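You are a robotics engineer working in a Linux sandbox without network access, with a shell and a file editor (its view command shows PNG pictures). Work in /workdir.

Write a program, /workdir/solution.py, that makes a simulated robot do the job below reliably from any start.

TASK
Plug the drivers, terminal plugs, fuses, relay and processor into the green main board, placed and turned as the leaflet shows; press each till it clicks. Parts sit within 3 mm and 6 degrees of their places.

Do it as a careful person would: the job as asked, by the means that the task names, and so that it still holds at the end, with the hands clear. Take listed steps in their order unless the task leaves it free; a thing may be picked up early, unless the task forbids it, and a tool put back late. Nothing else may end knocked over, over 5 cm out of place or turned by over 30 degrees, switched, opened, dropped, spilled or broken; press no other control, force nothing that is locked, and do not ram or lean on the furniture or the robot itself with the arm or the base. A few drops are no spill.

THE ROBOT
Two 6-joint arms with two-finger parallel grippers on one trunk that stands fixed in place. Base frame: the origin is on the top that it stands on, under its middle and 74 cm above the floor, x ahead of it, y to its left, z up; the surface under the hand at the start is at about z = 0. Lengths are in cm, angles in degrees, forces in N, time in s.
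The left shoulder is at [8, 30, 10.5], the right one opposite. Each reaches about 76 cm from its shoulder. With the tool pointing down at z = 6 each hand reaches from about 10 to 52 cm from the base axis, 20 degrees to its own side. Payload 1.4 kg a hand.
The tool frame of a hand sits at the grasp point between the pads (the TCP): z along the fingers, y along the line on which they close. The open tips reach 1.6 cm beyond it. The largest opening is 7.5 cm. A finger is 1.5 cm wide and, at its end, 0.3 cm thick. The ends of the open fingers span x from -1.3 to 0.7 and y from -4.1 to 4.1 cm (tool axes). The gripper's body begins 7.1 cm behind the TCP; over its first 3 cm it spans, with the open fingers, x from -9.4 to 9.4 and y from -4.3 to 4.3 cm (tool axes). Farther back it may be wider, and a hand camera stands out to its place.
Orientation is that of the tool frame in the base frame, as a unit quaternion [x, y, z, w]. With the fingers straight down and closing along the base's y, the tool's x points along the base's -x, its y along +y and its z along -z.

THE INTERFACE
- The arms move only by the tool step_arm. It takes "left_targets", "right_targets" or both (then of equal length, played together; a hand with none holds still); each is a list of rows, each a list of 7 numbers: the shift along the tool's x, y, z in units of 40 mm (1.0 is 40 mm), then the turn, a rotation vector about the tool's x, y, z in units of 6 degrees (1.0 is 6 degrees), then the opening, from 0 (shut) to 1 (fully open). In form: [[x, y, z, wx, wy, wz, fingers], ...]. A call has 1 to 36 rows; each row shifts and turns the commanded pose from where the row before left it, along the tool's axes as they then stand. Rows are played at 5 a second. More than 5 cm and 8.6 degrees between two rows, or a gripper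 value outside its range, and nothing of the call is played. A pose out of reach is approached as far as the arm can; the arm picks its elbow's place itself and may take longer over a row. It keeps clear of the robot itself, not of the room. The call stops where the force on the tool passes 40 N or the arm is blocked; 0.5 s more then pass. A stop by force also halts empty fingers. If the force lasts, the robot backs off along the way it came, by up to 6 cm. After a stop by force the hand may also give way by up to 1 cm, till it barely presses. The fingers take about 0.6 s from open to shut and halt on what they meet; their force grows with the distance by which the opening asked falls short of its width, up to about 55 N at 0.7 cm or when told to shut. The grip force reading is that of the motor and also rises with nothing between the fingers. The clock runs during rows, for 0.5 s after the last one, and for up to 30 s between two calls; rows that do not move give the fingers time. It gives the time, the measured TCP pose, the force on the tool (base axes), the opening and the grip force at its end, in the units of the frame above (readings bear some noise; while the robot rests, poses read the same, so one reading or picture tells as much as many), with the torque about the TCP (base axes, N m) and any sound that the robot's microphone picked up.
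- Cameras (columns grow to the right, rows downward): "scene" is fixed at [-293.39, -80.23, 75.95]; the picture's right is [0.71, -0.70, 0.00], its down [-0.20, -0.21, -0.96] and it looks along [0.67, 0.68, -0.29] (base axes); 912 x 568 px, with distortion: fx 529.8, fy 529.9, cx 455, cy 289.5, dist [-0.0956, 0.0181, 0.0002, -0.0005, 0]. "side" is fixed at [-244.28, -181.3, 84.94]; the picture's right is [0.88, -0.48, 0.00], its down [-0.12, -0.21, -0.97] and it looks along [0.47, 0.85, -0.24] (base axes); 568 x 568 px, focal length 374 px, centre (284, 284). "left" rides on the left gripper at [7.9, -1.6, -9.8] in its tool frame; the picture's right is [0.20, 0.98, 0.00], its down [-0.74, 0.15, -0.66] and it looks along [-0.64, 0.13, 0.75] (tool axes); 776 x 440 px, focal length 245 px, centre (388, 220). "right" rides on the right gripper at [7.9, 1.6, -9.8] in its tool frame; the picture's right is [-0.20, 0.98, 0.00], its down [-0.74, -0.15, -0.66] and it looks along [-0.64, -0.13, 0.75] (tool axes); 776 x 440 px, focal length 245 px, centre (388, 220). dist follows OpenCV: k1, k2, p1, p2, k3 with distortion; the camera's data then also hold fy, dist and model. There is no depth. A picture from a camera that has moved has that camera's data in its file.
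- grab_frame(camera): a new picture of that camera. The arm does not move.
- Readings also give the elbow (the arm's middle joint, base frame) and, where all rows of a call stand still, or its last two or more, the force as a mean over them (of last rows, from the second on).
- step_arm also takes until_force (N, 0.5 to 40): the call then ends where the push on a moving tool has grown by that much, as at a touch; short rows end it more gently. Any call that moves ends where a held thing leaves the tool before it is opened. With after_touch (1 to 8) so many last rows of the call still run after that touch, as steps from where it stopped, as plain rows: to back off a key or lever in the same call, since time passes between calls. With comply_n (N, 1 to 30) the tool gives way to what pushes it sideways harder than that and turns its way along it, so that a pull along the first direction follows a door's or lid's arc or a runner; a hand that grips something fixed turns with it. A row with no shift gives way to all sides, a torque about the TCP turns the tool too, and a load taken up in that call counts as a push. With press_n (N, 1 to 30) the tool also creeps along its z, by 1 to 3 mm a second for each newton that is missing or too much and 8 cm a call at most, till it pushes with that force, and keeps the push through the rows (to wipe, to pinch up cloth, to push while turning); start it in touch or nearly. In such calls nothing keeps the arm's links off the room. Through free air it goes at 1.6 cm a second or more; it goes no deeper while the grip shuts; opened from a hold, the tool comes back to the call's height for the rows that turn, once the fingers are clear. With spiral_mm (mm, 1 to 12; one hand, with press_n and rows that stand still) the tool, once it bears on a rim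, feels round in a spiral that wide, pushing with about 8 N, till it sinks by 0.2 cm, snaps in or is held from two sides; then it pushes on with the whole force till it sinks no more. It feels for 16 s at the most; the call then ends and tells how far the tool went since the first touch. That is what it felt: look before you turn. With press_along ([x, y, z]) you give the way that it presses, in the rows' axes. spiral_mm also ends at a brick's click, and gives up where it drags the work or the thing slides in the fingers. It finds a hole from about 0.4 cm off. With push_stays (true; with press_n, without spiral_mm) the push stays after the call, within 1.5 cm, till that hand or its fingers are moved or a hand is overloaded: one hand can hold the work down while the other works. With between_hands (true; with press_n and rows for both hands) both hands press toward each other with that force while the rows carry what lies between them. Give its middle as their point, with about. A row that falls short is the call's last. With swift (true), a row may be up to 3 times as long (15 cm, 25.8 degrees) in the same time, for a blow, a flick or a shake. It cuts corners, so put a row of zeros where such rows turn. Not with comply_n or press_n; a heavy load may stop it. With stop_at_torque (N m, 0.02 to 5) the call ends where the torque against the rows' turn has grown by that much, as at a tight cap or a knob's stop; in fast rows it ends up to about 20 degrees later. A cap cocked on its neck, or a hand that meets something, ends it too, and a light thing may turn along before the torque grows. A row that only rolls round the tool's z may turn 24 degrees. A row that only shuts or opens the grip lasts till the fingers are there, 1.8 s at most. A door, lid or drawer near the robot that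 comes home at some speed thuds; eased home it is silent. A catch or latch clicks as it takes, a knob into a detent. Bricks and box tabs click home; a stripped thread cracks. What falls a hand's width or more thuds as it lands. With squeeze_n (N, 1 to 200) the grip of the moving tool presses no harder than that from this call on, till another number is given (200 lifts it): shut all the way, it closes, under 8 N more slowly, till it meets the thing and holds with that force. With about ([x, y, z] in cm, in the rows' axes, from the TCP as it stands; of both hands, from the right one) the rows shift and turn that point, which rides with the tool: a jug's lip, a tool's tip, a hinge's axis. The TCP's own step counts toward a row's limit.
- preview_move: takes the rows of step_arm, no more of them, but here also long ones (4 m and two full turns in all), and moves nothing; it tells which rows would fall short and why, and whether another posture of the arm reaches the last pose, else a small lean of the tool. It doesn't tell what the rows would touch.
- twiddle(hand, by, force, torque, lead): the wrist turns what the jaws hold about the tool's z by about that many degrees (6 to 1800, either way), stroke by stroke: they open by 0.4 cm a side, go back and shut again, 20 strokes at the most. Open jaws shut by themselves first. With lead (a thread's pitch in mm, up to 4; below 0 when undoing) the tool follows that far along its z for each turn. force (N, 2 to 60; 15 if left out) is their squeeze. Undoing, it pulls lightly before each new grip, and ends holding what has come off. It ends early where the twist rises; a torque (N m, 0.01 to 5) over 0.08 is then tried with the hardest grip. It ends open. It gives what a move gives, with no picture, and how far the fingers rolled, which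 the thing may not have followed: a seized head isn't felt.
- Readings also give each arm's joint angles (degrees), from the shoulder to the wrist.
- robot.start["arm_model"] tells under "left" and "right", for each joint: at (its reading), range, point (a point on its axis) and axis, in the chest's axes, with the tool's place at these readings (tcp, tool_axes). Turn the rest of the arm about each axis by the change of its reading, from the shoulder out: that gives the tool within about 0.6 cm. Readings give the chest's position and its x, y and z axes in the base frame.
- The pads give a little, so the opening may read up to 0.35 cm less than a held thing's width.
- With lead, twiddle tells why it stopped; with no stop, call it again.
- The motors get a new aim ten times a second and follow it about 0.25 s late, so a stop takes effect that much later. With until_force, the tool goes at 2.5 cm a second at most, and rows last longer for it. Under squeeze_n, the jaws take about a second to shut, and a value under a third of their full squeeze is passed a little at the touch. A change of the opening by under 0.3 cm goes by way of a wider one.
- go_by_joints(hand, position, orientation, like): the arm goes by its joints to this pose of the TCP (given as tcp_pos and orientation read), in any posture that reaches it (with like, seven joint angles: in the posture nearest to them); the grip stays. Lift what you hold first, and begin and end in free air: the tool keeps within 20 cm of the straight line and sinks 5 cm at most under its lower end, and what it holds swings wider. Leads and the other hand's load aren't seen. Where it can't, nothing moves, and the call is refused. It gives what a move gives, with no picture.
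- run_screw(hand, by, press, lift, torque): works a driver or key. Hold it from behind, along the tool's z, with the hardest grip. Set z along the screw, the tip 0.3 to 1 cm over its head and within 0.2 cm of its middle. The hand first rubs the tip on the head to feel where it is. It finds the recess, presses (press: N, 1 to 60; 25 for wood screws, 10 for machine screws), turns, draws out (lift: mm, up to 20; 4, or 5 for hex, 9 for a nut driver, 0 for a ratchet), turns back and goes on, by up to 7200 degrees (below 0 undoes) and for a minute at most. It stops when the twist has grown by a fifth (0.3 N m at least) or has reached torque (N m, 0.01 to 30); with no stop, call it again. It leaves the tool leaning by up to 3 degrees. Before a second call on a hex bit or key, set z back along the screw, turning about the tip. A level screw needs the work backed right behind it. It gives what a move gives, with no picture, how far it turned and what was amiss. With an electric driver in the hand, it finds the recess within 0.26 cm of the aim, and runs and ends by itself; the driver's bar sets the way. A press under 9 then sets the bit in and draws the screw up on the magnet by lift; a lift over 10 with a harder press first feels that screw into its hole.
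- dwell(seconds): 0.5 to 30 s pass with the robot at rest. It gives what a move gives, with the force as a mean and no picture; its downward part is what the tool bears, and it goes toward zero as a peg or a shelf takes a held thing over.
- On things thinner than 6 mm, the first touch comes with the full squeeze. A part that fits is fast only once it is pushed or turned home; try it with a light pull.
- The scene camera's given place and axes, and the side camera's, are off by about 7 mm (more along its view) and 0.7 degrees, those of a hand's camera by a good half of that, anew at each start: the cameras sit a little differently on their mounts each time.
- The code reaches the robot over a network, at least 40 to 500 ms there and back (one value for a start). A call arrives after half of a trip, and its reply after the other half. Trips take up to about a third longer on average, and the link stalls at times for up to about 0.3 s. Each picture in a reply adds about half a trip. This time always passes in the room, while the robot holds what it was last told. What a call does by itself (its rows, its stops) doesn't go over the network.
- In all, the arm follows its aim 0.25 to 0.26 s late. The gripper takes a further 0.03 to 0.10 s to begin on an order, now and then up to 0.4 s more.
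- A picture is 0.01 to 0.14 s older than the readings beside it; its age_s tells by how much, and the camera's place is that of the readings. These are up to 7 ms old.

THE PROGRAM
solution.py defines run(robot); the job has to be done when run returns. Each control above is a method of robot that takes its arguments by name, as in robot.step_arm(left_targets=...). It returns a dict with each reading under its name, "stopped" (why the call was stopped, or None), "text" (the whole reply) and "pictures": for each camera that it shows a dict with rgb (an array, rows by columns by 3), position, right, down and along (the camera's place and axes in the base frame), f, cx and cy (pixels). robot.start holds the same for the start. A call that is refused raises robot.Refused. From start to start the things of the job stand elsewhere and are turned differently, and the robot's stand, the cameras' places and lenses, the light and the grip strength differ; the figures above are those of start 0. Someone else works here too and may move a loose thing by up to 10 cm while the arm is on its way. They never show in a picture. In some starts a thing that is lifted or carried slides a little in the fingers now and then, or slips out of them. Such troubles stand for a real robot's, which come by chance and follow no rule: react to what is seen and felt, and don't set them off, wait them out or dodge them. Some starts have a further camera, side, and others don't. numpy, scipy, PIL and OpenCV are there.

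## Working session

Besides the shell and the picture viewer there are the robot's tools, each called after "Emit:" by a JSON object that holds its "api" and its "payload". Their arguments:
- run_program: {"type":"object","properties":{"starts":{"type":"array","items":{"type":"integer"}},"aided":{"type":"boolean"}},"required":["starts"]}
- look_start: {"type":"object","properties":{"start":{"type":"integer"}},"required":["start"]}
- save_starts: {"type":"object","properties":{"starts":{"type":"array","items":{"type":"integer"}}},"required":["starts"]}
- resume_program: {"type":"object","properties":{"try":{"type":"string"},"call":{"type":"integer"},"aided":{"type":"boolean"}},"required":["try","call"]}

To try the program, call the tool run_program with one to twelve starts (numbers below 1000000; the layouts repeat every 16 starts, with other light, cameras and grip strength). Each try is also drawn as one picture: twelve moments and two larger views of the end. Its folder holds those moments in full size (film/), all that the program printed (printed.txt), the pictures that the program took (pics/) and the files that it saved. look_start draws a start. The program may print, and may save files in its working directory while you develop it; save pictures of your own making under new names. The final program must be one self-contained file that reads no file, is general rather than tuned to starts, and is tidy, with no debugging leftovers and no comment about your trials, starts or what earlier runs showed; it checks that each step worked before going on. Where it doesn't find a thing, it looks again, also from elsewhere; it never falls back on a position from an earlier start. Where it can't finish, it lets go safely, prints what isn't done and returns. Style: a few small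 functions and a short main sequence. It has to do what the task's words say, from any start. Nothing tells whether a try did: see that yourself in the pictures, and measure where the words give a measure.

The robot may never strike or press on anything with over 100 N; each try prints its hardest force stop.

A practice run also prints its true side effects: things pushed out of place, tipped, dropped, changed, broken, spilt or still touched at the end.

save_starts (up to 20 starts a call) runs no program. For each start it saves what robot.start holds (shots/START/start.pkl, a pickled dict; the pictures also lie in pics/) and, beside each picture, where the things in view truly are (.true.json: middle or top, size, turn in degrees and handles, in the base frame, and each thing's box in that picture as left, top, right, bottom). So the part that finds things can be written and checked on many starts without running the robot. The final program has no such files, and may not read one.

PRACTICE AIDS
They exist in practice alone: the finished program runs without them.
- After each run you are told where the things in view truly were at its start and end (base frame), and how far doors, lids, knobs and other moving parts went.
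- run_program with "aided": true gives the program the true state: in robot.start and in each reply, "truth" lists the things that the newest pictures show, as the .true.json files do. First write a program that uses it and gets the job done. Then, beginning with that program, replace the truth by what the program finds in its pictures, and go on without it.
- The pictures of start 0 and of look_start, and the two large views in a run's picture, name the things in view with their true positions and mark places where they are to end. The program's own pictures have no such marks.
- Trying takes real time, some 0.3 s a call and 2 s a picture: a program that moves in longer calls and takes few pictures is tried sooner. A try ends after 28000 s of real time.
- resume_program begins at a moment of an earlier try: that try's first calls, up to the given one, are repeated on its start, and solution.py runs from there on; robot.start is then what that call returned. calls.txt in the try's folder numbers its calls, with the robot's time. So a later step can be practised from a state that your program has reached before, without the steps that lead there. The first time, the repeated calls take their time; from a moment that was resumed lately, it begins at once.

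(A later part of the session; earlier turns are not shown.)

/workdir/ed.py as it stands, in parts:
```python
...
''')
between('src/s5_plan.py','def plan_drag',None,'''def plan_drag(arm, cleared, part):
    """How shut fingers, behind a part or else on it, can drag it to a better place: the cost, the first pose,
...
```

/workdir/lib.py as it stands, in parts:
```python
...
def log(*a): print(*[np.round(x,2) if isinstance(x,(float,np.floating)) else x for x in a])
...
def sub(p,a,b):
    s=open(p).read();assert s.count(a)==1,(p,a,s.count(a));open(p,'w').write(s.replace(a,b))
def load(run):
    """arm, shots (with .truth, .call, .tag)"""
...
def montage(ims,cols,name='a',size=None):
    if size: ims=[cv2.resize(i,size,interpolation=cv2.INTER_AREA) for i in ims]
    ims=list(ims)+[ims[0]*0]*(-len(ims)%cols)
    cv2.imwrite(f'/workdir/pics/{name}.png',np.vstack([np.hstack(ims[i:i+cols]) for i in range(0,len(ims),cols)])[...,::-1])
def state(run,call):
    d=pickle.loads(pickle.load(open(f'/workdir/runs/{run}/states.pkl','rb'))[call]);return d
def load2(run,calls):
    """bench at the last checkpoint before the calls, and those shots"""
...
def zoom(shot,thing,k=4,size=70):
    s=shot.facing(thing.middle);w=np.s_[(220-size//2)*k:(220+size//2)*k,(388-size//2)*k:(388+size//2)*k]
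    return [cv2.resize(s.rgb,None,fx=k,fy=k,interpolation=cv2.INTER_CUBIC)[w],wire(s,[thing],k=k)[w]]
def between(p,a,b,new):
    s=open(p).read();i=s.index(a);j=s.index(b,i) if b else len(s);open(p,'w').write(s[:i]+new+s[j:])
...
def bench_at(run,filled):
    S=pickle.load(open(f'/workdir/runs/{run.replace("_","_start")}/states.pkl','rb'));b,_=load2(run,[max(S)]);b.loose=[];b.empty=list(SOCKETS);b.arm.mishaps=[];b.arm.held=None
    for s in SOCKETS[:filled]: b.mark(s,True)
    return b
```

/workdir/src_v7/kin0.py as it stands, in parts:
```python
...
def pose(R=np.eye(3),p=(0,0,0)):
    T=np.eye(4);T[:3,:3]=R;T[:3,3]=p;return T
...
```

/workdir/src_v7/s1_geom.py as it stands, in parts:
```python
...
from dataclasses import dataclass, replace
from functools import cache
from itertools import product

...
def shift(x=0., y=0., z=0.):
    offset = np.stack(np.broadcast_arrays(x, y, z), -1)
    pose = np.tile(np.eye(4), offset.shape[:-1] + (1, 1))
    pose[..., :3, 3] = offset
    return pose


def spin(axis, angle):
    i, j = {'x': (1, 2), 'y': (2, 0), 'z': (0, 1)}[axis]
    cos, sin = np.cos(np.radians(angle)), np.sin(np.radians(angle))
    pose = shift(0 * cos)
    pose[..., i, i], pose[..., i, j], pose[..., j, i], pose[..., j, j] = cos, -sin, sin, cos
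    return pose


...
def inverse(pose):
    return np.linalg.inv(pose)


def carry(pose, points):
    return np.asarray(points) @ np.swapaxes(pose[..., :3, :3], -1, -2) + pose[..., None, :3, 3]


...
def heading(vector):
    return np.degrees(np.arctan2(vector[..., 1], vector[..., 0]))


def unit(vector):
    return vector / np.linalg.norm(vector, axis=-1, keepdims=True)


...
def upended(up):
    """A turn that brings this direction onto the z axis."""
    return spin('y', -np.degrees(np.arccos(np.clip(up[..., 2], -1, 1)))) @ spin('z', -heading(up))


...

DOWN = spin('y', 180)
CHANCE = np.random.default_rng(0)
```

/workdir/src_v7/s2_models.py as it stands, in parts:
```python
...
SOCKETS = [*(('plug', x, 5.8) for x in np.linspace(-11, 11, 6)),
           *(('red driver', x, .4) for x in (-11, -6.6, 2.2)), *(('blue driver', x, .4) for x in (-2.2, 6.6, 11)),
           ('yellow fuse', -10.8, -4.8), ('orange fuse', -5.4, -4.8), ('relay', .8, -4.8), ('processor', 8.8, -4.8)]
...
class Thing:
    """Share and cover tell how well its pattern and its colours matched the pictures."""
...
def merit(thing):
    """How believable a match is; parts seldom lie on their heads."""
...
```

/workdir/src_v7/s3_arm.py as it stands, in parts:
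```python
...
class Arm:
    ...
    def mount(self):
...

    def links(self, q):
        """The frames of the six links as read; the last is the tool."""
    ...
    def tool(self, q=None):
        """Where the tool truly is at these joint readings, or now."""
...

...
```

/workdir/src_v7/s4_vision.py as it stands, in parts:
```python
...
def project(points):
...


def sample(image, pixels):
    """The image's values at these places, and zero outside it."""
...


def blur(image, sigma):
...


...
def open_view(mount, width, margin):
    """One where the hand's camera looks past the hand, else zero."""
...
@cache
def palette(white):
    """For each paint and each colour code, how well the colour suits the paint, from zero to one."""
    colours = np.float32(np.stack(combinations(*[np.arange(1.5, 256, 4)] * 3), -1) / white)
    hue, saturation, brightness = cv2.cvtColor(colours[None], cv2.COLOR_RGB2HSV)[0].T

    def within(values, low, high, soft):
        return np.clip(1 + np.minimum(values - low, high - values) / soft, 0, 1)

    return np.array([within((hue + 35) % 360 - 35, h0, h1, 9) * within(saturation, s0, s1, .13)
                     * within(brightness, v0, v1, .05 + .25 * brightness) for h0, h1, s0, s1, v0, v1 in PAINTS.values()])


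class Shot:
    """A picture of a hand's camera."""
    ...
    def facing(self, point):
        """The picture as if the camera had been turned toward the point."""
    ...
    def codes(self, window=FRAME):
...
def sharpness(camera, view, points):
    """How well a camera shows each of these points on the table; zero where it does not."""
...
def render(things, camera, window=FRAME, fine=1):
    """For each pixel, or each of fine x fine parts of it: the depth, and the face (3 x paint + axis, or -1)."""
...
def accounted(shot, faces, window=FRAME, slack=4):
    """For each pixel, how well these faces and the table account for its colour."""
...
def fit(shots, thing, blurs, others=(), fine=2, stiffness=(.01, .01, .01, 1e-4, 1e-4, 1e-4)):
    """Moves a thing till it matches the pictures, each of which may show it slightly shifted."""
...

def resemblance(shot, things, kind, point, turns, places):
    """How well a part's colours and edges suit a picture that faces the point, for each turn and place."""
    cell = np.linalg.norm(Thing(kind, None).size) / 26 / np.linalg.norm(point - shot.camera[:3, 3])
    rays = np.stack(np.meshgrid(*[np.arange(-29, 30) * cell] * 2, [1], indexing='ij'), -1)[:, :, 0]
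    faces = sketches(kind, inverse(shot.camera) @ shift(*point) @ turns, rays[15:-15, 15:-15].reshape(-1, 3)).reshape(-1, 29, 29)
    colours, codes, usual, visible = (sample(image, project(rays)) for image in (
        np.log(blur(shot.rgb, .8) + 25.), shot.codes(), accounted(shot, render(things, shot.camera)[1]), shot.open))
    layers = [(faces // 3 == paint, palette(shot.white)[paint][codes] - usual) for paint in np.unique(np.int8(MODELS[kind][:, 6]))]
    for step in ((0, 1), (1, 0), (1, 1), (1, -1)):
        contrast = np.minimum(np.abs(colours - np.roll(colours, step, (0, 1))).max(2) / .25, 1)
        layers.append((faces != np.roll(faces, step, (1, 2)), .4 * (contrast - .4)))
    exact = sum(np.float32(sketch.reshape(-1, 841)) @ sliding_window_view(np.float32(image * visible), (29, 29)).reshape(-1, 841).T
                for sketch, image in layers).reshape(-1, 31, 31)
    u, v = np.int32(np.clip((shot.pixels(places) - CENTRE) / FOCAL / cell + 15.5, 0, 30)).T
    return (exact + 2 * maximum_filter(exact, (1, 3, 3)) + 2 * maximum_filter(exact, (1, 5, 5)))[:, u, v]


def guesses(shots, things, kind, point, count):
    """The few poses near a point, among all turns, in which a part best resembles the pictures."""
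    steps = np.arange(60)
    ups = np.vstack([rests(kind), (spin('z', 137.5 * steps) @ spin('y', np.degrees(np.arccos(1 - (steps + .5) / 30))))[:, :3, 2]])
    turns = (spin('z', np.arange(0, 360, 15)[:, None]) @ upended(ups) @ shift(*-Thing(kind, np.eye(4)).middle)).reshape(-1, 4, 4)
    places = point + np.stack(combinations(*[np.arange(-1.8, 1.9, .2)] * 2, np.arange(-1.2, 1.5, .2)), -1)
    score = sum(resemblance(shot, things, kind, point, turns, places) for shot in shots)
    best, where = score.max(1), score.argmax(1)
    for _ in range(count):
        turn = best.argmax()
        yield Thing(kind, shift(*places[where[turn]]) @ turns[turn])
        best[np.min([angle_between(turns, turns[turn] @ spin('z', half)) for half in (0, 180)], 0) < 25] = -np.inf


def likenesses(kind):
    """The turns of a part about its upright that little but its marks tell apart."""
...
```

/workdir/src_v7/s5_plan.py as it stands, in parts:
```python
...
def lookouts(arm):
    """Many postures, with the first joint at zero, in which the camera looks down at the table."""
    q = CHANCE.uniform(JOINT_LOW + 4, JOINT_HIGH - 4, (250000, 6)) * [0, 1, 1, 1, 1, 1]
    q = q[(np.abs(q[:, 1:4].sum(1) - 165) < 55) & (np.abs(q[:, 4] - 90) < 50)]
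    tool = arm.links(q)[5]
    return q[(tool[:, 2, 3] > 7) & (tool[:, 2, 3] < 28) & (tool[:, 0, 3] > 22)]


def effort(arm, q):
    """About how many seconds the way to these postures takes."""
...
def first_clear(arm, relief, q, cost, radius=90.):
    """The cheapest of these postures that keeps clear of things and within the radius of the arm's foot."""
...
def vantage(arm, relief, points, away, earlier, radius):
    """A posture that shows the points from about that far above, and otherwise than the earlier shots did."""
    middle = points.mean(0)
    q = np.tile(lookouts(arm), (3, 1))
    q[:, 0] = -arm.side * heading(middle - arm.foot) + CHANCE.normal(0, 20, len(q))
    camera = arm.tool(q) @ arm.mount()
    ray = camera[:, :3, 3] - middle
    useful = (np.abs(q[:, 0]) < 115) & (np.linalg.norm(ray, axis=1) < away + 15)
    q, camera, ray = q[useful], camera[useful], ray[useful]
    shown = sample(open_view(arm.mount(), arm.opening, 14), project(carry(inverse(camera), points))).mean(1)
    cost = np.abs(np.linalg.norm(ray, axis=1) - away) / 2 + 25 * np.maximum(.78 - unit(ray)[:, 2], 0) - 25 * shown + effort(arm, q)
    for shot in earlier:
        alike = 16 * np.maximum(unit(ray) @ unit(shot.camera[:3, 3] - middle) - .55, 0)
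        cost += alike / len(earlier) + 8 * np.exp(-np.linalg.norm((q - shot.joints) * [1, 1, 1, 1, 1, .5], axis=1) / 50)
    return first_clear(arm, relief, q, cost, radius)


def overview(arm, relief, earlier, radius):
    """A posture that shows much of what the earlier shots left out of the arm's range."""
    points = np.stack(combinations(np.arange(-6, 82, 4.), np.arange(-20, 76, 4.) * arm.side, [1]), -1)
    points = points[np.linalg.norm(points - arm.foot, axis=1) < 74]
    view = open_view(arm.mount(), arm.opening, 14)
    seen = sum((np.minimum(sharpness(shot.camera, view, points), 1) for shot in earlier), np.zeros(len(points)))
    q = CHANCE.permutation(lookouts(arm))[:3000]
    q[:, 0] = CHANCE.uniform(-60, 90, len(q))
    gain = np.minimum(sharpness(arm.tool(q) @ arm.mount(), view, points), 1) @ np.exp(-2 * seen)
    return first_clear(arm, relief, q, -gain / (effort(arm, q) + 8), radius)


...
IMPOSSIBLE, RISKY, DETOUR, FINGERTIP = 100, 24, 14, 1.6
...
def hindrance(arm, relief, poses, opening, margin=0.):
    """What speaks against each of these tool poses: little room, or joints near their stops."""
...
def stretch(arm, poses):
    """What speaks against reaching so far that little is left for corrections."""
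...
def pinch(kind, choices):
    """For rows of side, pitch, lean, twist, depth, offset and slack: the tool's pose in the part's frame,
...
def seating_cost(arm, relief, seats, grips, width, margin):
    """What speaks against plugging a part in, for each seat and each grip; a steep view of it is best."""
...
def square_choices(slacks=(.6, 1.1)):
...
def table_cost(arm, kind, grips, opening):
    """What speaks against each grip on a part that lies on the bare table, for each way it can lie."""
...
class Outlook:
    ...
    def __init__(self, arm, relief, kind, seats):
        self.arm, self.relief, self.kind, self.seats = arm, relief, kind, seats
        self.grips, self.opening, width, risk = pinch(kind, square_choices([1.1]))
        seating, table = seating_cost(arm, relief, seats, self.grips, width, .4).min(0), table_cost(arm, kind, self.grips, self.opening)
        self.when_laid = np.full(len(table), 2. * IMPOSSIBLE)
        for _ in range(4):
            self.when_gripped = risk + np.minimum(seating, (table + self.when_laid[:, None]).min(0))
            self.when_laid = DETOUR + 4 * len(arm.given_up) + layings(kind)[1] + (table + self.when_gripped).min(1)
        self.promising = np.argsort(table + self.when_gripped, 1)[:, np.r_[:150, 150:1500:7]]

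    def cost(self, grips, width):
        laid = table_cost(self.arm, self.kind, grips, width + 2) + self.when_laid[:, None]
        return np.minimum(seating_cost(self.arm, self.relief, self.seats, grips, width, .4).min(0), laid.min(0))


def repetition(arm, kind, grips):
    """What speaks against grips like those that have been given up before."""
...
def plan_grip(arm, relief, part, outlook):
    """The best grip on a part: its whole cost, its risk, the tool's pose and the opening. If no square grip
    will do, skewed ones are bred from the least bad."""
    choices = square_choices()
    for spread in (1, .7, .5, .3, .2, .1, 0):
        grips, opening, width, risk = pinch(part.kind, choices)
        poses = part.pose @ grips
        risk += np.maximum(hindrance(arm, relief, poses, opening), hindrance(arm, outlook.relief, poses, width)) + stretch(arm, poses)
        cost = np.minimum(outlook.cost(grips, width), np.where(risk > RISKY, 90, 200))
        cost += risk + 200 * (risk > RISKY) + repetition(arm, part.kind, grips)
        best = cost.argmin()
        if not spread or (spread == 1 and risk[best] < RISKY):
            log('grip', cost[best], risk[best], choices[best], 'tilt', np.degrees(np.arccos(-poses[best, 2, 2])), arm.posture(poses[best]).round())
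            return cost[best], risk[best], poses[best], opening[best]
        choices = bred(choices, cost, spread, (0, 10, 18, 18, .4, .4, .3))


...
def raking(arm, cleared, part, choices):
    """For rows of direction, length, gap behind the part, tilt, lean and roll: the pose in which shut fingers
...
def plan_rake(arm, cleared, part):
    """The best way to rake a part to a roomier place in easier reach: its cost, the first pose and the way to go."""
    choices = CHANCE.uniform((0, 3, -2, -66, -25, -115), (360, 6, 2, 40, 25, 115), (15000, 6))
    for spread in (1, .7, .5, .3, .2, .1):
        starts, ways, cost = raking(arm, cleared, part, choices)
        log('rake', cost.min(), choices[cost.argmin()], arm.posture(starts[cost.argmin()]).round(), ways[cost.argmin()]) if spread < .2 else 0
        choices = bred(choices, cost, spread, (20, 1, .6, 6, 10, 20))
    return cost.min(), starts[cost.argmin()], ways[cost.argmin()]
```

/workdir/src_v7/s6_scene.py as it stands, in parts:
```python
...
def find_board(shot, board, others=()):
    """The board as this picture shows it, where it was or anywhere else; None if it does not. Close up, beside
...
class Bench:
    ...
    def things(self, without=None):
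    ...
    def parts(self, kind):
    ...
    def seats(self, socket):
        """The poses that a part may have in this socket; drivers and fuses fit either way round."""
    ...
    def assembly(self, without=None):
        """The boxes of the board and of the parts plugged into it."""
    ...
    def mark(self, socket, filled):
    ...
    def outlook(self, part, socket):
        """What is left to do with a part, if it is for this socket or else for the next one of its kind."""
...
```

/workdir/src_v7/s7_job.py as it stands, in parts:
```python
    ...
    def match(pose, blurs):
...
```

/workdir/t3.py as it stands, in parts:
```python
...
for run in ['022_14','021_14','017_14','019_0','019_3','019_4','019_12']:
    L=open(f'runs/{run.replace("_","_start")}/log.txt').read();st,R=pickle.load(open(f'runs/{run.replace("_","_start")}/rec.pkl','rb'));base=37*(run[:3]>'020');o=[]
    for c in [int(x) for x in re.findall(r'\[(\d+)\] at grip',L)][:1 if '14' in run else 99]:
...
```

```bash
cd /workdir && export OMP_NUM_THREADS=1 && ./lg.py 043_68 504 536 '-upset|checkpoint|leaflet' | cut -c1-200; cat > t43.py <<'E'
from lib import *
b,S=load2('043_68',[547,549,551]);sock=SOCKETS[14];part=Thing('relay',b.seats(sock)[0]);ims=[]
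for s in S: ims.append(zoom(s,part,3,90)[0])
b2,S2=load2('043_68',[506,508,510]);p=b2.parts('relay')[0]
for s in S2: ims.append(zoom(s,p,3,90)[0])
b2,S2=load2('043_68',[524,526,528]);p=b2.parts('relay')[0]
for s in S2: ims.append(zoom(s,p,3,90)[0])
montage(ims,3)
E
python3 - < t43.py; grep -n "def relay" -A10 src/s2_models.py; grep -n "def merit" -A5 src/*.py
```

```text
504 check .67 [.02 -.01 .07 -.06 -1.07 .49] d [-.01 .02 -.06] tilt 0/0 dyaw 0
CP 504 t=1761 ('relay', .8, -4.8)
grip 20 4.8 [4 -42 0 0 .6 0 1.1] tilt 42 [-1 56 50 34 116 25]
508 stock relay .33 [67 -35 1.4] True relay at [66 -35 1.16] r 61 up [0 1 -.02] yaw 143 sh .94 cv .77 | d [.11 .28 -.24] tilt 91/90 dyaw -0
grip 40 5.4 [4 129 0 0 -.45 0 1.1] tilt 51 [2 48 70 15 122 23]
510 last look [-.09 -.13 -.19 -.75 .51 -.5] relay at [66 -35 1.14] r 61 up [0 1 -.02] yaw 143 sh .95 cv .65 | d [.03 .13 -.26] tilt 91/90 dyaw -1
513 at grip [-.02 .04 -.07 .09 .14 .07]
516 hold [-.08 -.08 -0] moved .09 share .98 width 3.14 tilt 91/90 dyaw -0
CP 516 t=1801 ('relay', .8, -4.8)
seat [300] False [-4 78 55 135 91 -93]
rest 37 up [0 1 0] [17 11] [59 32 91 54 41 -94]
518 hold [0 -.01 .03] moved .02 share .92 width 3.14 tilt 90/90 dyaw 0
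522 laid relay at [16 10 1.36] r 42 up [0 1 0] yaw -30 sh .00 cv .00 | d [-.35 .33 -.04] tilt 90/90 dyaw 1
CP 522 t=1819 ('relay', .8, -4.8)
grip 28 .5 [1 66 0 0 .45 0 1.1] tilt 24 [77 21 103 30 99 13]
526 stock relay .35 [16 10 1.4] True relay at [16 10 1.46] r 42 up [.09 -1 -.02] yaw 150 sh .93 cv .77 | d [-.31 .28 .06] tilt 91/90 dyaw -180
grip 9.77 6.6 [3 54 0 0 -.6 0 1.1] tilt 36 [79 11 119 14 103 14]
528 last look [.12 .16 -.12 .39 -.14 .7] relay at [16 10 1.23] r 42 up [0 -1 -.01] yaw 150 sh .77 cv .58 | d [-.17 .43 -.17] tilt 90/90 dyaw -179
530 at grip [.08 -.06 -.03 .15 -.11 -.28]
533 hold [-.1 -.07 -.03] moved .11 share .65 width 2.7 tilt 90/89 dyaw -180
CP 533 t=1851 ('relay', .8, -4.8)
seat [3] True [-58 8 142 46 41 65]
535 hold [.01 .08 .02] moved .09 share .31 width 2.7 tilt 1/0 dyaw 180
hold slid [-.02 .09 .08] .32 -.0
sight [-.09 -.09 3.34 -.85 .42 .83] .52 d [.07 .04 -.04] tilt 1/0 dyaw 180
50:def relay():
51-    return (box('black', 0, 0, 2.72, 2.72, .8, 3.22) + box('black', 0, 0, 1.78, 1, .14, .8)
52-            + box('white', 0, .27, 1.62, .37, 3.22, 3.23) + box('white', 0, -.28, 2.14, .37, 3.22, 3.23))
53-
54-
55-def processor():
56-    boxes = box('metal', 0, 0, 4.56, 2.8, 1, 2.04) + box('gold', 0, 0, 3.8, .6, .14, .8)
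57-    boxes += box('purple', 0, 0, 5.2, 3.4, .8, 1) + box('white', 0, .63, 3.45, .38, 2.04, 2.05)
58-    for row in range(4):
59-        boxes += box('red', 0, -.28 - .21 * row, .7 - .2 * row, .21, 2.04, 2.05)
60-    return boxes
src/s2_models.py:140:def merit(thing):
src/s2_models.py-141-    """How believable a match is; parts seldom lie on their heads."""
src/s2_models.py-142-    return thing.share + thing.cover - .25 * (thing.pose[2, 2] < -.5)
```

View /workdir/pics/a.png

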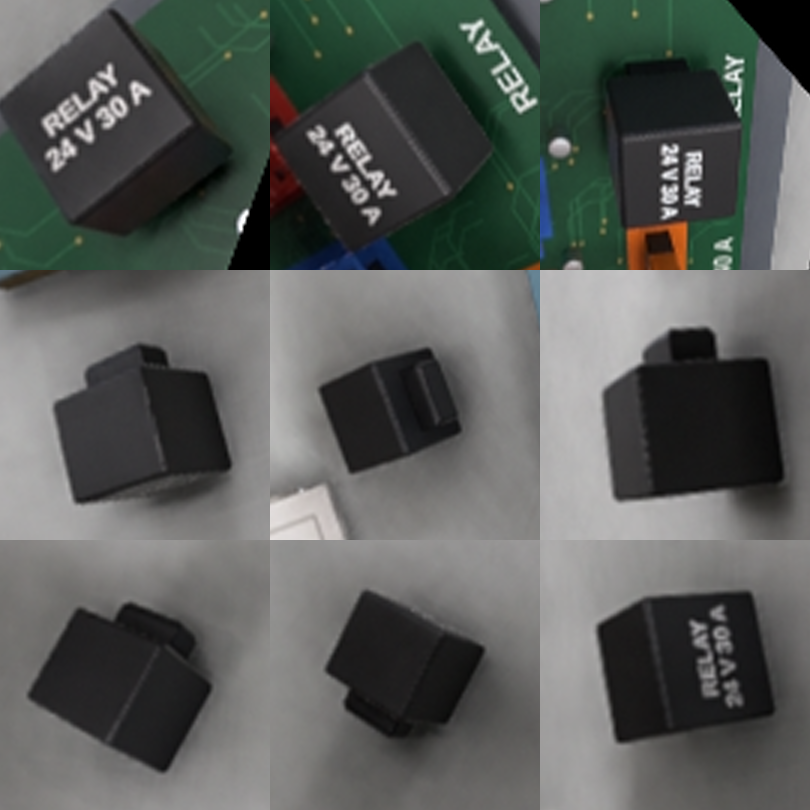

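```bash
cd /workdir && export OMP_NUM_THREADS=1 && cat > t44.py <<'E'
from lib import *
import lib
half=int(os.environ.get('HALF',0))
out=[]
runs=sorted(os.path.basename(d).replace('start','') for r in('036','037','040','043') for d in glob.glob(f'runs/{r}_start*') if os.path.exists(d+'/states.pkl'))
for run in runs[half::2]:
    L=open(f'runs/{run.replace("_","_start")}/log.txt').read().splitlines();cur=None;calls=[]
    for l in L:
        if 'checkpoint' in l: cur=l
        if 'review' in l: cur=None
        if re.match(r'\[\d+\] check ',l) and cur and 'relay' in cur: calls.append((int(l[1:l.index(']')]),float(l.split('dyaw')[-1])))
    if not calls: continue
    b,S=load2(run,[c for c,_ in calls]);sock=SOCKETS[14];b.mark(sock,True)
    for s,(c,dy) in zip(S,calls):
        part, board = Thing(sock[0], b.seats(sock)[0]), replace(b.board, boxes=b.assembly(sock))
        s.camera = board.pose @ inverse((find_board(s, board, [part]) or board).pose) @ s.camera
        v=s.facing(part.middle)
        part = max((fit([v], Thing(part.kind, part.pose @ spin('y', slant)), (1.5, 1, .7, .7), [board], stiffness=(60, 60, 60, .01, .01, .1)) for slant in (0, -6, 6)), key=lambda seen: seen.share)
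        m=[fit([v], Thing(part.kind, pose), [.7], [board]) for pose in part.pose@likenesses('relay')]
        print(run,c,dy,np.array([x.share for x in m]),np.array([x.cover for x in m]),flush=True)
        v.arm=None;v.truth=None;out.append((run,c,dy,vars(v),part.pose))
pickle.dump(out,open(f'/tmp/relay{half}.pkl','wb'))
E
(HALF=0 python3 - < t44.py > r1.txt & HALF=1 python3 - < t44.py > r2.txt; wait); cat r1.txt r2.txt | sort
```

```text
036_13 667 -1.0 [0.65 0.01 0.32 0.01] [0.42 0.36 0.4  0.36]
036_15 559 0.0 [0.7  0.   0.32 0.  ] [0.43 0.35 0.41 0.35]
036_2 557 0.0 [0.69 0.29 0.46 0.29] [0.28 0.21 0.26 0.21]
036_3 563 0.0 [0.62 0.05 0.31 0.05] [0.39 0.32 0.37 0.32]
036_4 709 0.0 [0.58 0.04 0.28 0.04] [0.39 0.33 0.37 0.33]
036_5 562 0.0 [0.64 0.05 0.33 0.05] [0.39 0.32 0.37 0.32]
036_8 457 0.0 [ 0.6  -0.04  0.23 -0.06] [0.29 0.22 0.27 0.22]
036_9 971 0.0 [ 0.63 -0.02  0.27 -0.02] [0.4  0.32 0.38 0.32]
037_16 531 1.0 [0.75 0.36 0.53 0.36] [0.31 0.25 0.29 0.25]
037_16 533 1.0 [0.6  0.05 0.29 0.04] [0.36 0.3  0.35 0.3 ]
037_20 782 0.0 [0.55 0.08 0.29 0.07] [0.35 0.32 0.34 0.32]
037_20 784 0.0 [0.76 0.48 0.61 0.48] [0.25 0.2  0.24 0.2 ]
037_22 574 0.0 [0.49 0.07 0.27 0.07] [0.41 0.35 0.39 0.35]
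037_22 576 0.0 [0.53 0.03 0.25 0.03] [0.39 0.33 0.37 0.33]
037_25 565 0.0 [0.55 0.02 0.26 0.02] [0.42 0.36 0.4  0.36]
037_25 567 0.0 [0.52 0.01 0.24 0.01] [0.38 0.32 0.37 0.32]
037_26 623 0.0 [0.6  0.02 0.3  0.02] [0.43 0.38 0.42 0.38]
037_27 694 0.0 [0.66 0.32 0.46 0.32] [0.22 0.16 0.2  0.16]
037_28 676 0.0 [0.79 0.48 0.62 0.47] [0.26 0.2  0.24 0.2 ]
037_30 802 1.0 [0.64 0.11 0.35 0.11] [0.27 0.2  0.25 0.2 ]
040_33 535 0.0 [0.53 0.06 0.27 0.05] [0.38 0.31 0.36 0.32]
040_33 538 0.0 [0.67 0.29 0.45 0.28] [0.31 0.25 0.29 0.25]
040_34 538 1.0 [0.63 0.19 0.37 0.18] [0.27 0.2  0.25 0.2 ]
040_35 521 0.0 [0.54 0.   0.24 0.01] [0.23 0.22 0.23 0.22]
040_35 523 0.0 [0.83 0.59 0.69 0.6 ] [0.29 0.24 0.28 0.24]
040_36 701 1.0 [ 0.62 -0.05  0.26 -0.05] [0.35 0.26 0.33 0.26]
040_37 751 0.0 [0.7  0.32 0.48 0.32] [0.23 0.16 0.21 0.16]
040_39 565 0.0 [0.63 0.24 0.39 0.24] [0.16 0.09 0.14 0.09]
040_45 549 0.0 [0.78 0.29 0.52 0.29] [0.26 0.18 0.24 0.18]
040_47 595 1.0 [0.6  0.06 0.3  0.06] [0.39 0.33 0.37 0.33]
040_47 597 1.0 [0.73 0.4  0.53 0.4 ] [0.25 0.18 0.23 0.18]
043_56 449 1.0 [0.56 0.   0.25 0.  ] [0.36 0.29 0.34 0.29]
043_56 451 1.0 [0.61 0.28 0.41 0.28] [0.22 0.16 0.21 0.16]
043_57 627 0.0 [ 0.63 -0.01  0.27 -0.01] [0.41 0.34 0.39 0.34]
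043_59 761 0.0 [0.65 0.34 0.45 0.34] [0.2  0.13 0.18 0.13]
043_62 619 0.0 [ 0.66  0.    0.28 -0.01] [0.17 0.09 0.15 0.09]
043_63 676 0.0 [0.73 0.23 0.45 0.22] [0.25 0.18 0.23 0.18]
043_68 547 -180.0 [0.45 0.12 0.4  0.12] [0.18 0.12 0.19 0.12]
043_68 549 -180.0 [ 0.4  -0.1   0.34 -0.09] [0.21 0.14 0.21 0.14]
043_68 551 -180.0 [0.43 0.06 0.58 0.06] [0.4  0.34 0.41 0.34]
043_68 576 0.0 [0.65 0.06 0.31 0.06] [0.18 0.14 0.17 0.14]
043_73 720 0.0 [0.56 0.05 0.29 0.04] [0.43 0.37 0.41 0.37]
043_73 722 0.0 [0.56 0.01 0.25 0.01] [0.42 0.35 0.4  0.35]
043_86 604 0.0 [0.58 0.01 0.28 0.  ] [0.43 0.36 0.41 0.36]
043_86 606 0.0 [ 0.63 -0.    0.29 -0.01] [0.4  0.34 0.38 0.34]
```

```bash
cd /workdir && export OMP_NUM_THREADS=1 && cat > t45.py <<'E'
from lib import *
half=int(os.environ.get('HALF',0))
out=[]
runs=sorted(os.path.basename(d).replace('start','') for r in('040','043') for d in glob.glob(f'runs/{r}_start*') if os.path.exists(d+'/states.pkl'))
for run in runs[half::2]:
    L=open(f'runs/{run.replace("_","_start")}/log.txt').read().splitlines();cur=None;calls={}
    for l in L:
        if 'checkpoint' in l: cur=eval(l[l.index('('):])
        if 'review' in l: cur=None
        if re.match(r'\[\d+\] check ',l) and cur and ' ' not in cur[0]: calls.setdefault(cur,[]).append((int(l[1:l.index(']')]),float(l.split('dyaw')[-1])))
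    for cur,cs in calls.items():
      b,S=load2(run,[c-1 for c,_ in cs][:1]);_,S=load2(run,[c for c,_ in cs]);sock=min(SOCKETS,key=lambda s:abs(s[1]-cur[1])+abs(s[2]-cur[2]));b.mark(sock,True)
      for s,(c,dy) in zip(S,cs):
        part, board = Thing(sock[0], b.seats(sock)[0]), replace(b.board, boxes=b.assembly(sock))
        s.camera = board.pose @ inverse((find_board(s, board, [part]) or board).pose) @ s.camera
        v=s.facing(part.middle);w=np.s_[130:310,300:480]
        out.append((run,c,dy,sock,v.rgb[w].copy(),v.open[w].copy(),v.camera,v.white,board.pose,board.boxes,part.pose))
pickle.dump(out,open(f'/tmp/seat{half}.pkl','wb'));print(len(out))
E
(HALF=0 python3 - < t45.py > r1.txt & HALF=1 python3 - < t45.py > r2.txt; wait); cat r1.txt r2.txt
cat > t46.py <<'E'
from lib import *
half=int(os.environ.get('HALF',0))
ST=(60, 60, 60, .01, .01, .1)
for run,c,dy,sock,rgb,op,cam,white,bp,bb,pp in pickle.load(open(f'/tmp/seat{half}.pkl','rb')):
    v=Shot.__new__(Shot);v.rgb=np.zeros((440,776,3),np.uint8);v.open=np.zeros((440,776),np.uint8);w=np.s_[130:310,300:480];v.rgb[w]=rgb;v.open[w]=op;v.camera=cam;v.white=white
    board=Thing('main board',bp,boxes=bb);k=sock[0]
    if abs(dy)>90: pp=pp@spin('z',180)
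    r=[]
    for turn in (0,180):
        part = max((fit([v], Thing(k, pp@spin('z',turn) @ spin('y', slant)), (1.5, 1, .7, .7), [board], stiffness=ST) for slant in (0, -6, 6)), key=lambda seen: seen.share)
        m=[merit(fit([v], Thing(k, part.pose@spin('z',t)), [.7], [board])) for t in (0,180)]
        r+=[part.share,merit(part),m[0]-m[1]]
    print(k,run,c,*np.round(r,3),flush=True)
E
(HALF=0 python3 - < t46.py > r1.txt & HALF=1 python3 - < t46.py > r2.txt; wait)
python3 - <<'E'
import numpy as np
np.set_printoptions(precision=2,suppress=True,linewidth=200)
L=[l.split() for f in('r1.txt','r2.txt') for l in open('/workdir/'+f)]
for k in('plug','relay','processor'):
    A=np.array([l[3:] for l in L if l[0]==k],float);print(k,len(A))
    P=[0,2,5,10,25,50,90,100]
    print(' true share',np.percentile(A[:,0],P));print(' wrong share',np.percentile(A[:,3],P))
    print(' old margin, true',np.percentile(A[:,2],P));print(' old margin, wrong (want < -.04)',np.percentile(-A[:,5],P)*-1)
    print(' new margin',np.percentile(A[:,1]-A[:,4],P), 'share only',np.percentile(A[:,0]-A[:,3],P))
    print(' false accept old',((A[:,3]>.6)&(A[:,5]>-.04)).mean(),'new',((A[:,3]>.6)&(A[:,4]-A[:,1]>-.0)).mean())
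E
```

```text
plug 0Traceback (most recent call last):
  File "<stdin>", line 10, in <module>
ValueError: could not convert string to float: '[548] check [(0.93, 1.67)] [1.56] [ 0.08  0.02 -0.09 -0.35 -2.15 -0.39] processor at [25.06 43.75  2.92] r 24 up [0. 0. 1.] yaw 135 sh 0.00 cv 0.00'
Traceback (most recent call last):
  File "<stdin>", line 10, in <module>
ValueError: could not convert string to float: '[590] check [(0.8, 1.64)] [1.55] [-0.    0.03 -0.01  0.66  0.61 -0.56] processor at [24.19 40.    2.92] r 21 up [0. 0. 1.] yaw 138 sh 0.00 cv 0.00'
Traceback (most recent call last):
  File "<stdin>", line 4, in <module>
FileNotFoundError: [Errno 2] No such file or directory: '/tmp/seat1.pkl'
Traceback (most recent call last):
  File "<stdin>", line 4, in <module>
FileNotFoundError: [Errno 2] No such file or directory: '/tmp/seat0.pkl'
Traceback (most recent call last):
  File "<stdin>", line 7, in <module>
IndexError: too many indices for array: array is 1-dimensional, but 2 were indexed
```

```bash
cd /workdir && export OMP_NUM_THREADS=1 && sed -i "s/float(l.split('dyaw')\[-1\])/float(l.split('dyaw')[-1]) if 'dyaw' in l else 0./" t45.py
(HALF=0 python3 - < t45.py > r1.txt & HALF=1 python3 - < t45.py > r2.txt; wait); cat r1.txt r2.txt
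(HALF=0 python3 - < t46.py > r1.txt & HALF=1 python3 - < t46.py > r2.txt; wait)
cat > t47.py <<'E'
import numpy as np
np.set_printoptions(precision=2,suppress=True,linewidth=200)
L=[l.split() for f in('r1.txt','r2.txt') for l in open('/workdir/'+f)]
for k in('plug','relay','processor'):
    A=np.array([l[3:] for l in L if l[0]==k],float);print(k,len(A))
    P=[0,2,5,10,25,50,90,100]
    print(' true share',np.percentile(A[:,0],P));print(' wrong share',np.percentile(A[:,3],P))
    print(' old margin, true',np.percentile(A[:,2],P));print(' old margin, wrong (want < -.04)',np.percentile(-A[:,5],P)*-1)
    print(' new margin',np.percentile(A[:,1]-A[:,4],P), 'share only',np.percentile(A[:,0]-A[:,3],P))
    print(' false accept old',((A[:,3]>.6)&(A[:,5]>.04)).mean(),'new',((A[:,3]>.6)&(A[:,4]-A[:,1]>.04)).mean())
E
python3 - < t47.py
```

```text
69
74
plug 102
 true share [0.57 0.65 0.69 0.72 0.82 0.87 0.93 0.96]
 wrong share [0.22 0.28 0.3  0.33 0.36 0.47 0.59 0.69]
 old margin, true [0.15 0.28 0.31 0.36 0.42 0.48 0.64 0.75]
 old margin, wrong (want < -.04) [ 0.   -0.1  -0.16 -0.22 -0.3  -0.38 -0.54 -0.68]
 new margin [0.15 0.26 0.3  0.33 0.4  0.45 0.63 0.76] share only [0.11 0.2  0.23 0.28 0.33 0.38 0.55 0.64]
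 false accept old 0.0 new 0.0
relay 25
 true share [0.54 0.54 0.55 0.56 0.6  0.63 0.73 0.83]
 wrong share [0.3  0.31 0.31 0.34 0.38 0.42 0.52 0.69]
 old margin, true [0.16 0.18 0.21 0.21 0.26 0.3  0.38 0.4 ]
 old margin, wrong (want < -.04) [ 0.13  0.12  0.11  0.1   0.09  0.05 -0.19 -0.25]
 new margin [0.16 0.17 0.19 0.19 0.21 0.25 0.3  0.33] share only [0.14 0.15 0.15 0.17 0.18 0.22 0.25 0.28]
 false accept old 0.0 new 0.0
processor 16
 true share [0.61 0.63 0.66 0.72 0.8  0.83 0.92 0.93]
 wrong share [0.53 0.57 0.63 0.69 0.72 0.76 0.84 0.85]
 old margin, true [0.08 0.08 0.08 0.09 0.09 0.1  0.12 0.14]
 old margin, wrong (want < -.04) [-0.02 -0.04 -0.06 -0.08 -0.09 -0.1  -0.12 -0.13]
 new margin [0.07 0.07 0.08 0.08 0.1  0.1  0.12 0.15] share only [0.01 0.02 0.03 0.05 0.06 0.07 0.09 0.11]
 false accept old 0.0 new 0.0
```

```bash
cd /workdir && export OMP_NUM_THREADS=1 && cat > e.py <<'E'
from lib import *
between('src/s6_scene.py',"        part = max((fit(views, Thing(part.kind, part.pose @ spin('y', slant))","\n    def take_stock",
"""        turned = [max((fit(views, Thing(part.kind, pose @ spin('y', slant)), (1.5, 1, .7, .7), [board], stiffness=(60, 60, 60, .01, .01, .1))
                       for slant in (0, -6, 6)), key=lambda seen: seen.share) for pose in part.pose @ likenesses(part.kind)]
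        return max(turned, key=lambda seen: merit(seen) - doubt * (seen is turned[0]))
""")
E
python3 - < e.py; cat > t48.py <<'E'
from lib import *
import lib;lib.log=lambda *a:0
half=int(os.environ.get('HALF',0))
runs=sorted(os.path.basename(d).replace('start','') for r in('040','043') for d in glob.glob(f'runs/{r}_start*') if os.path.exists(d+'/states.pkl'))
for run in runs[half::2]:
    L=open(f'runs/{run.replace("_","_start")}/log.txt').read().splitlines()
    for i,l in enumerate(L):
        m=re.match(r'\[(\d+)\] last look .*?\] (plug|relay|processor) at \[(.*?)\] r \d+ up \[(.*?)\] yaw (\S+) sh (\S+)',l)
        if not m or 'at grip' not in ''.join(L[i+1:i+3]): continue
        c=int(m[1]);S=pickle.load(open(f'runs/{run.replace("_","_start")}/states.pkl','rb'));nxt=min(k for k in S if k>c)
        b,_=load2(run,[nxt]);_,(s,)=load2(run,[c]);up=unit(np.array(m[4].split(),float));R=upended(up);R=spin('z',float(m[5])-heading(R[:3,0]))@R
        if abs(up[0])>.9: continue
        p=Thing(m[2],R);p.pose=shift(*np.array(m[3].split(),float)-p.middle)@R
        r=[fit([s.facing(p.middle)],Thing(p.kind,p.pose@t),(2,1.5,1,1,.7),b.things(),stiffness=(8, 8, 20, .5, .5, .02)) for t in likenesses(p.kind)]
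        print(m[2],run,c,round(max(map(merit,r[1:]))-merit(r[0]),2),round(r[0].share,2),m[6],l.split('dyaw')[-1] if 'dyaw' in l else '?',flush=True)
E
(HALF=0 python3 - < t48.py > r1.txt & HALF=1 python3 - < t48.py > r2.txt; wait); cat r1.txt r2.txt | wc -l; cat r1.txt r2.txt | sort -k4 -g -r | head -24
```

```text
155
relay 043_68 528 0.14 0.78 0.77  -179
plug 043_59 161 0.09 0.66 0.67  1
plug 043_59 211 0.04 0.9 0.89  -2
relay 043_68 510 0.0 0.94 0.95  -1
relay 043_63 654 0.0 0.82 0.80  -1
relay 043_63 637 0.0 0.87 0.87  1
relay 043_63 617 0.0 0.96 0.96  -180
relay 043_59 706 0.0 0.91 0.92  -1
relay 040_47 576 0.0 0.82 0.82  0
relay 040_47 559 0.0 0.94 0.94  0
relay 040_36 628 0.0 0.93 0.93  -1
plug 043_63 184 -0.0 0.46 0.50  1
plug 043_86 176 -0.01 0.87 0.88  1
plug 043_73 181 -0.01 0.73 0.73  1
plug 043_62 155 -0.01 0.96 0.96  1
plug 040_45 188 -0.01 0.92 0.92  1
processor 043_63 683 -0.02 0.73 0.70  -0
plug 043_73 243 -0.02 0.83 0.81  1
plug 043_73 164 -0.02 0.82 0.82  -0
plug 043_63 201 -0.02 0.94 0.94  2
plug 043_57 207 -0.02 0.91 0.91  1
plug 043_57 189 -0.02 0.9 0.90  -1
plug 040_47 178 -0.02 0.94 0.94  1
plug 040_34 194 -0.02 0.86 0.86  3
```

```bash
cd /workdir && export OMP_NUM_THREADS=1 && cat > e.py <<'E'
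from lib import *
sub('src/s1_geom.py',"from functools import cache\n","from functools import cache, lru_cache, partial\n")
sub('src/s1_geom.py',"""

DOWN = spin""","""

def in_batches(function, rows, size=1200):
    \"\"\"The arrays that the function gives for many rows, worked out some rows at a time to spare memory.\"\"\"
    return [np.concatenate(parts) for parts in zip(*map(function, np.array_split(rows, len(rows) // size + 1)))]


DOWN = spin""")
p='src/s4_vision.py'
sub(p,"@cache\ndef palette","@lru_cache(1)\ndef palette")
sub(p,"""    \"\"\"The few poses near a point, among all turns, in which a part best resembles the pictures.\"\"\"
""","""    \"\"\"The few poses near a point, among all turns, in which a part best resembles the pictures.\"\"\"
    def best_places(some):
        score = sum(resemblance(shot, usual, kind, point, some, places) for shot, usual in zip(shots, usuals))
        return score.max(1), score.argmax(1)

    usuals = [accounted(shot, render(things, shot.camera)[1]) for shot in shots]
""")
sub(p,"""    score = sum(resemblance(shot, things, kind, point, turns, places) for shot in shots)
    best, where = score.max(1), score.argmax(1)
""","""    best, where = in_batches(best_places, turns, 400)
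""")
sub(p,"def resemblance(shot, things, kind","def resemblance(shot, usual, kind")
sub(p,"""    colours, codes, usual, visible = (sample(image, project(rays)) for image in (
        np.log(blur(shot.rgb, .8) + 25.), shot.codes(), accounted(shot, render(things, shot.camera)[1]), shot.open))
""","""    colours, codes, usual, visible = (sample(image, project(rays)) for image in (blur(shot.rgb, .8), shot.codes(), usual, shot.open))
    colours = np.log(colours + 25.)
""")
p='src/s5_plan.py'
sub(p,"""    tool = arm.links(q)[5]
    return q[(tool[:, 2, 3] > 7) & (tool[:, 2, 3] < 28) & (tool[:, 0, 3] > 22)]
""","""    x, _, z = in_batches(lambda some: arm.links(some)[5][:, :3, 3].T, q)
    return q[(z > 7) & (z < 28) & (x > 22)]
""")
between(p,"    middle = points.mean(0)\n    q = np.tile(lookouts","\n\ndef overview","""    def rate(q):
        camera = arm.tool(q) @ arm.mount()
        ray = camera[:, :3, 3] - middle
        useful = (np.abs(q[:, 0]) < 115) & (np.linalg.norm(ray, axis=1) < away + 15)
        q, camera, ray = q[useful], camera[useful], ray[useful]
        shown = sample(view, project(carry(inverse(camera), points))).mean(1)
        cost = np.abs(np.linalg.norm(ray, axis=1) - away) / 2 + 25 * np.maximum(.78 - unit(ray)[:, 2], 0) - 25 * shown + effort(arm, q)
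        for shot in earlier:
            alike = 16 * np.maximum(unit(ray) @ unit(shot.camera[:3, 3] - middle) - .55, 0)
            cost += alike / len(earlier) + 8 * np.exp(-np.linalg.norm((q - shot.joints) * [1, 1, 1, 1, 1, .5], axis=1) / 50)
        return q, cost

    middle, view, postures = points.mean(0), open_view(arm.mount(), arm.opening, 14), np.tile(lookouts(arm), (3, 1))
    postures[:, 0] = -arm.side * heading(middle - arm.foot) + CHANCE.normal(0, 20, len(postures))
    return first_clear(arm, relief, *in_batches(rate, postures), radius)
""")
sub(p,"""    gain = np.minimum(sharpness(arm.tool(q) @ arm.mount(), view, points), 1) @ np.exp(-2 * seen)
""","""    gain, = in_batches(lambda some: [np.minimum(sharpness(arm.tool(some) @ arm.mount(), view, points), 1) @ np.exp(-2 * seen)], q, 300)
""")
between(p,"        self.grips, self.opening, width, risk = pinch(kind, square_choices([1.1]))","        self.when_laid = np.full","""        self.grips, self.opening, risk, seating, table = in_batches(self.rate, square_choices([1.1]))
        table = table.T
""")
sub(p,"""    def cost(self, grips, width):
""","""    def rate(self, choices):
        grips, opening, width, risk = pinch(self.kind, choices)
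        seating = seating_cost(self.arm, self.relief, self.seats, grips, width, .4).min(0)
        return grips, opening, risk, seating, table_cost(self.arm, self.kind, grips, opening).T

    def cost(self, grips, width):
""")
between(p,"    choices = square_choices()\n    for spread in (1, .7, .5, .3, .2, .1, 0):","        best = cost.argmin()\n        if not spread","""    def rate(some):
        grips, opening, width, risk = pinch(part.kind, some)
        poses = part.pose @ grips
        risk += np.maximum(hindrance(arm, relief, poses, opening), hindrance(arm, outlook.relief, poses, width)) + stretch(arm, poses)
        later = np.minimum(outlook.cost(grips, width), np.where(risk > RISKY, 90, 200))
        return later + risk + 200 * (risk > RISKY) + repetition(arm, part.kind, grips), risk, poses, opening

    choices = square_choices()
    for spread in (1, .7, .5, .3, .2, .1, 0):
        cost, risk, poses, opening = in_batches(rate, choices)
""")
sub(p,"        starts, ways, cost = raking(arm, cleared, part, choices)\n","        starts, ways, cost = in_batches(partial(raking, arm, cleared, part), choices, 2000)\n")
E
python3 - < e.py; python3 - < t42.py
```

```text
base 93
lookouts     peak 24 kept 1 t 0.2 rss 153
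13116
relief       peak 12 kept 9 t 0.0 rss 153
vantage      peak 9 kept 2 t 0.5 rss 158
overview     peak 11 kept 0 t 0.2 rss 160
locate       peak 92 kept 18 t 1.8 rss 181
leaflet      peak 77 kept 0 t 6.8 rss 170
find_board   peak 45 kept 0 t 1.3 rss 187
trays        peak 50 kept 0 t 4.7 rss 179
hints        peak 58 kept 1 t 1.6 rss 221
recognise    peak 51 kept 0 t 9.8 rss 224
outlook      peak 25 kept 10 t 0.4 rss 196
plan_grip    peak 18 kept 2 t 1.3 rss 200
outlook      peak 25 kept 10 t 0.4 rss 207
plan_grip    peak 18 kept 2 t 1.3 rss 207
outlook      peak 35 kept 10 t 0.6 rss 217
plan_grip    peak 27 kept 2 t 1.7 rss 217
outlook      peak 24 kept 10 t 0.5 rss 217
plan_grip    peak 17 kept 2 t 1.7 rss 217
rake         peak 42 kept 0 t 2.7 rss 235
rest         peak 7 kept 0 t 1.1 rss 235
248
```

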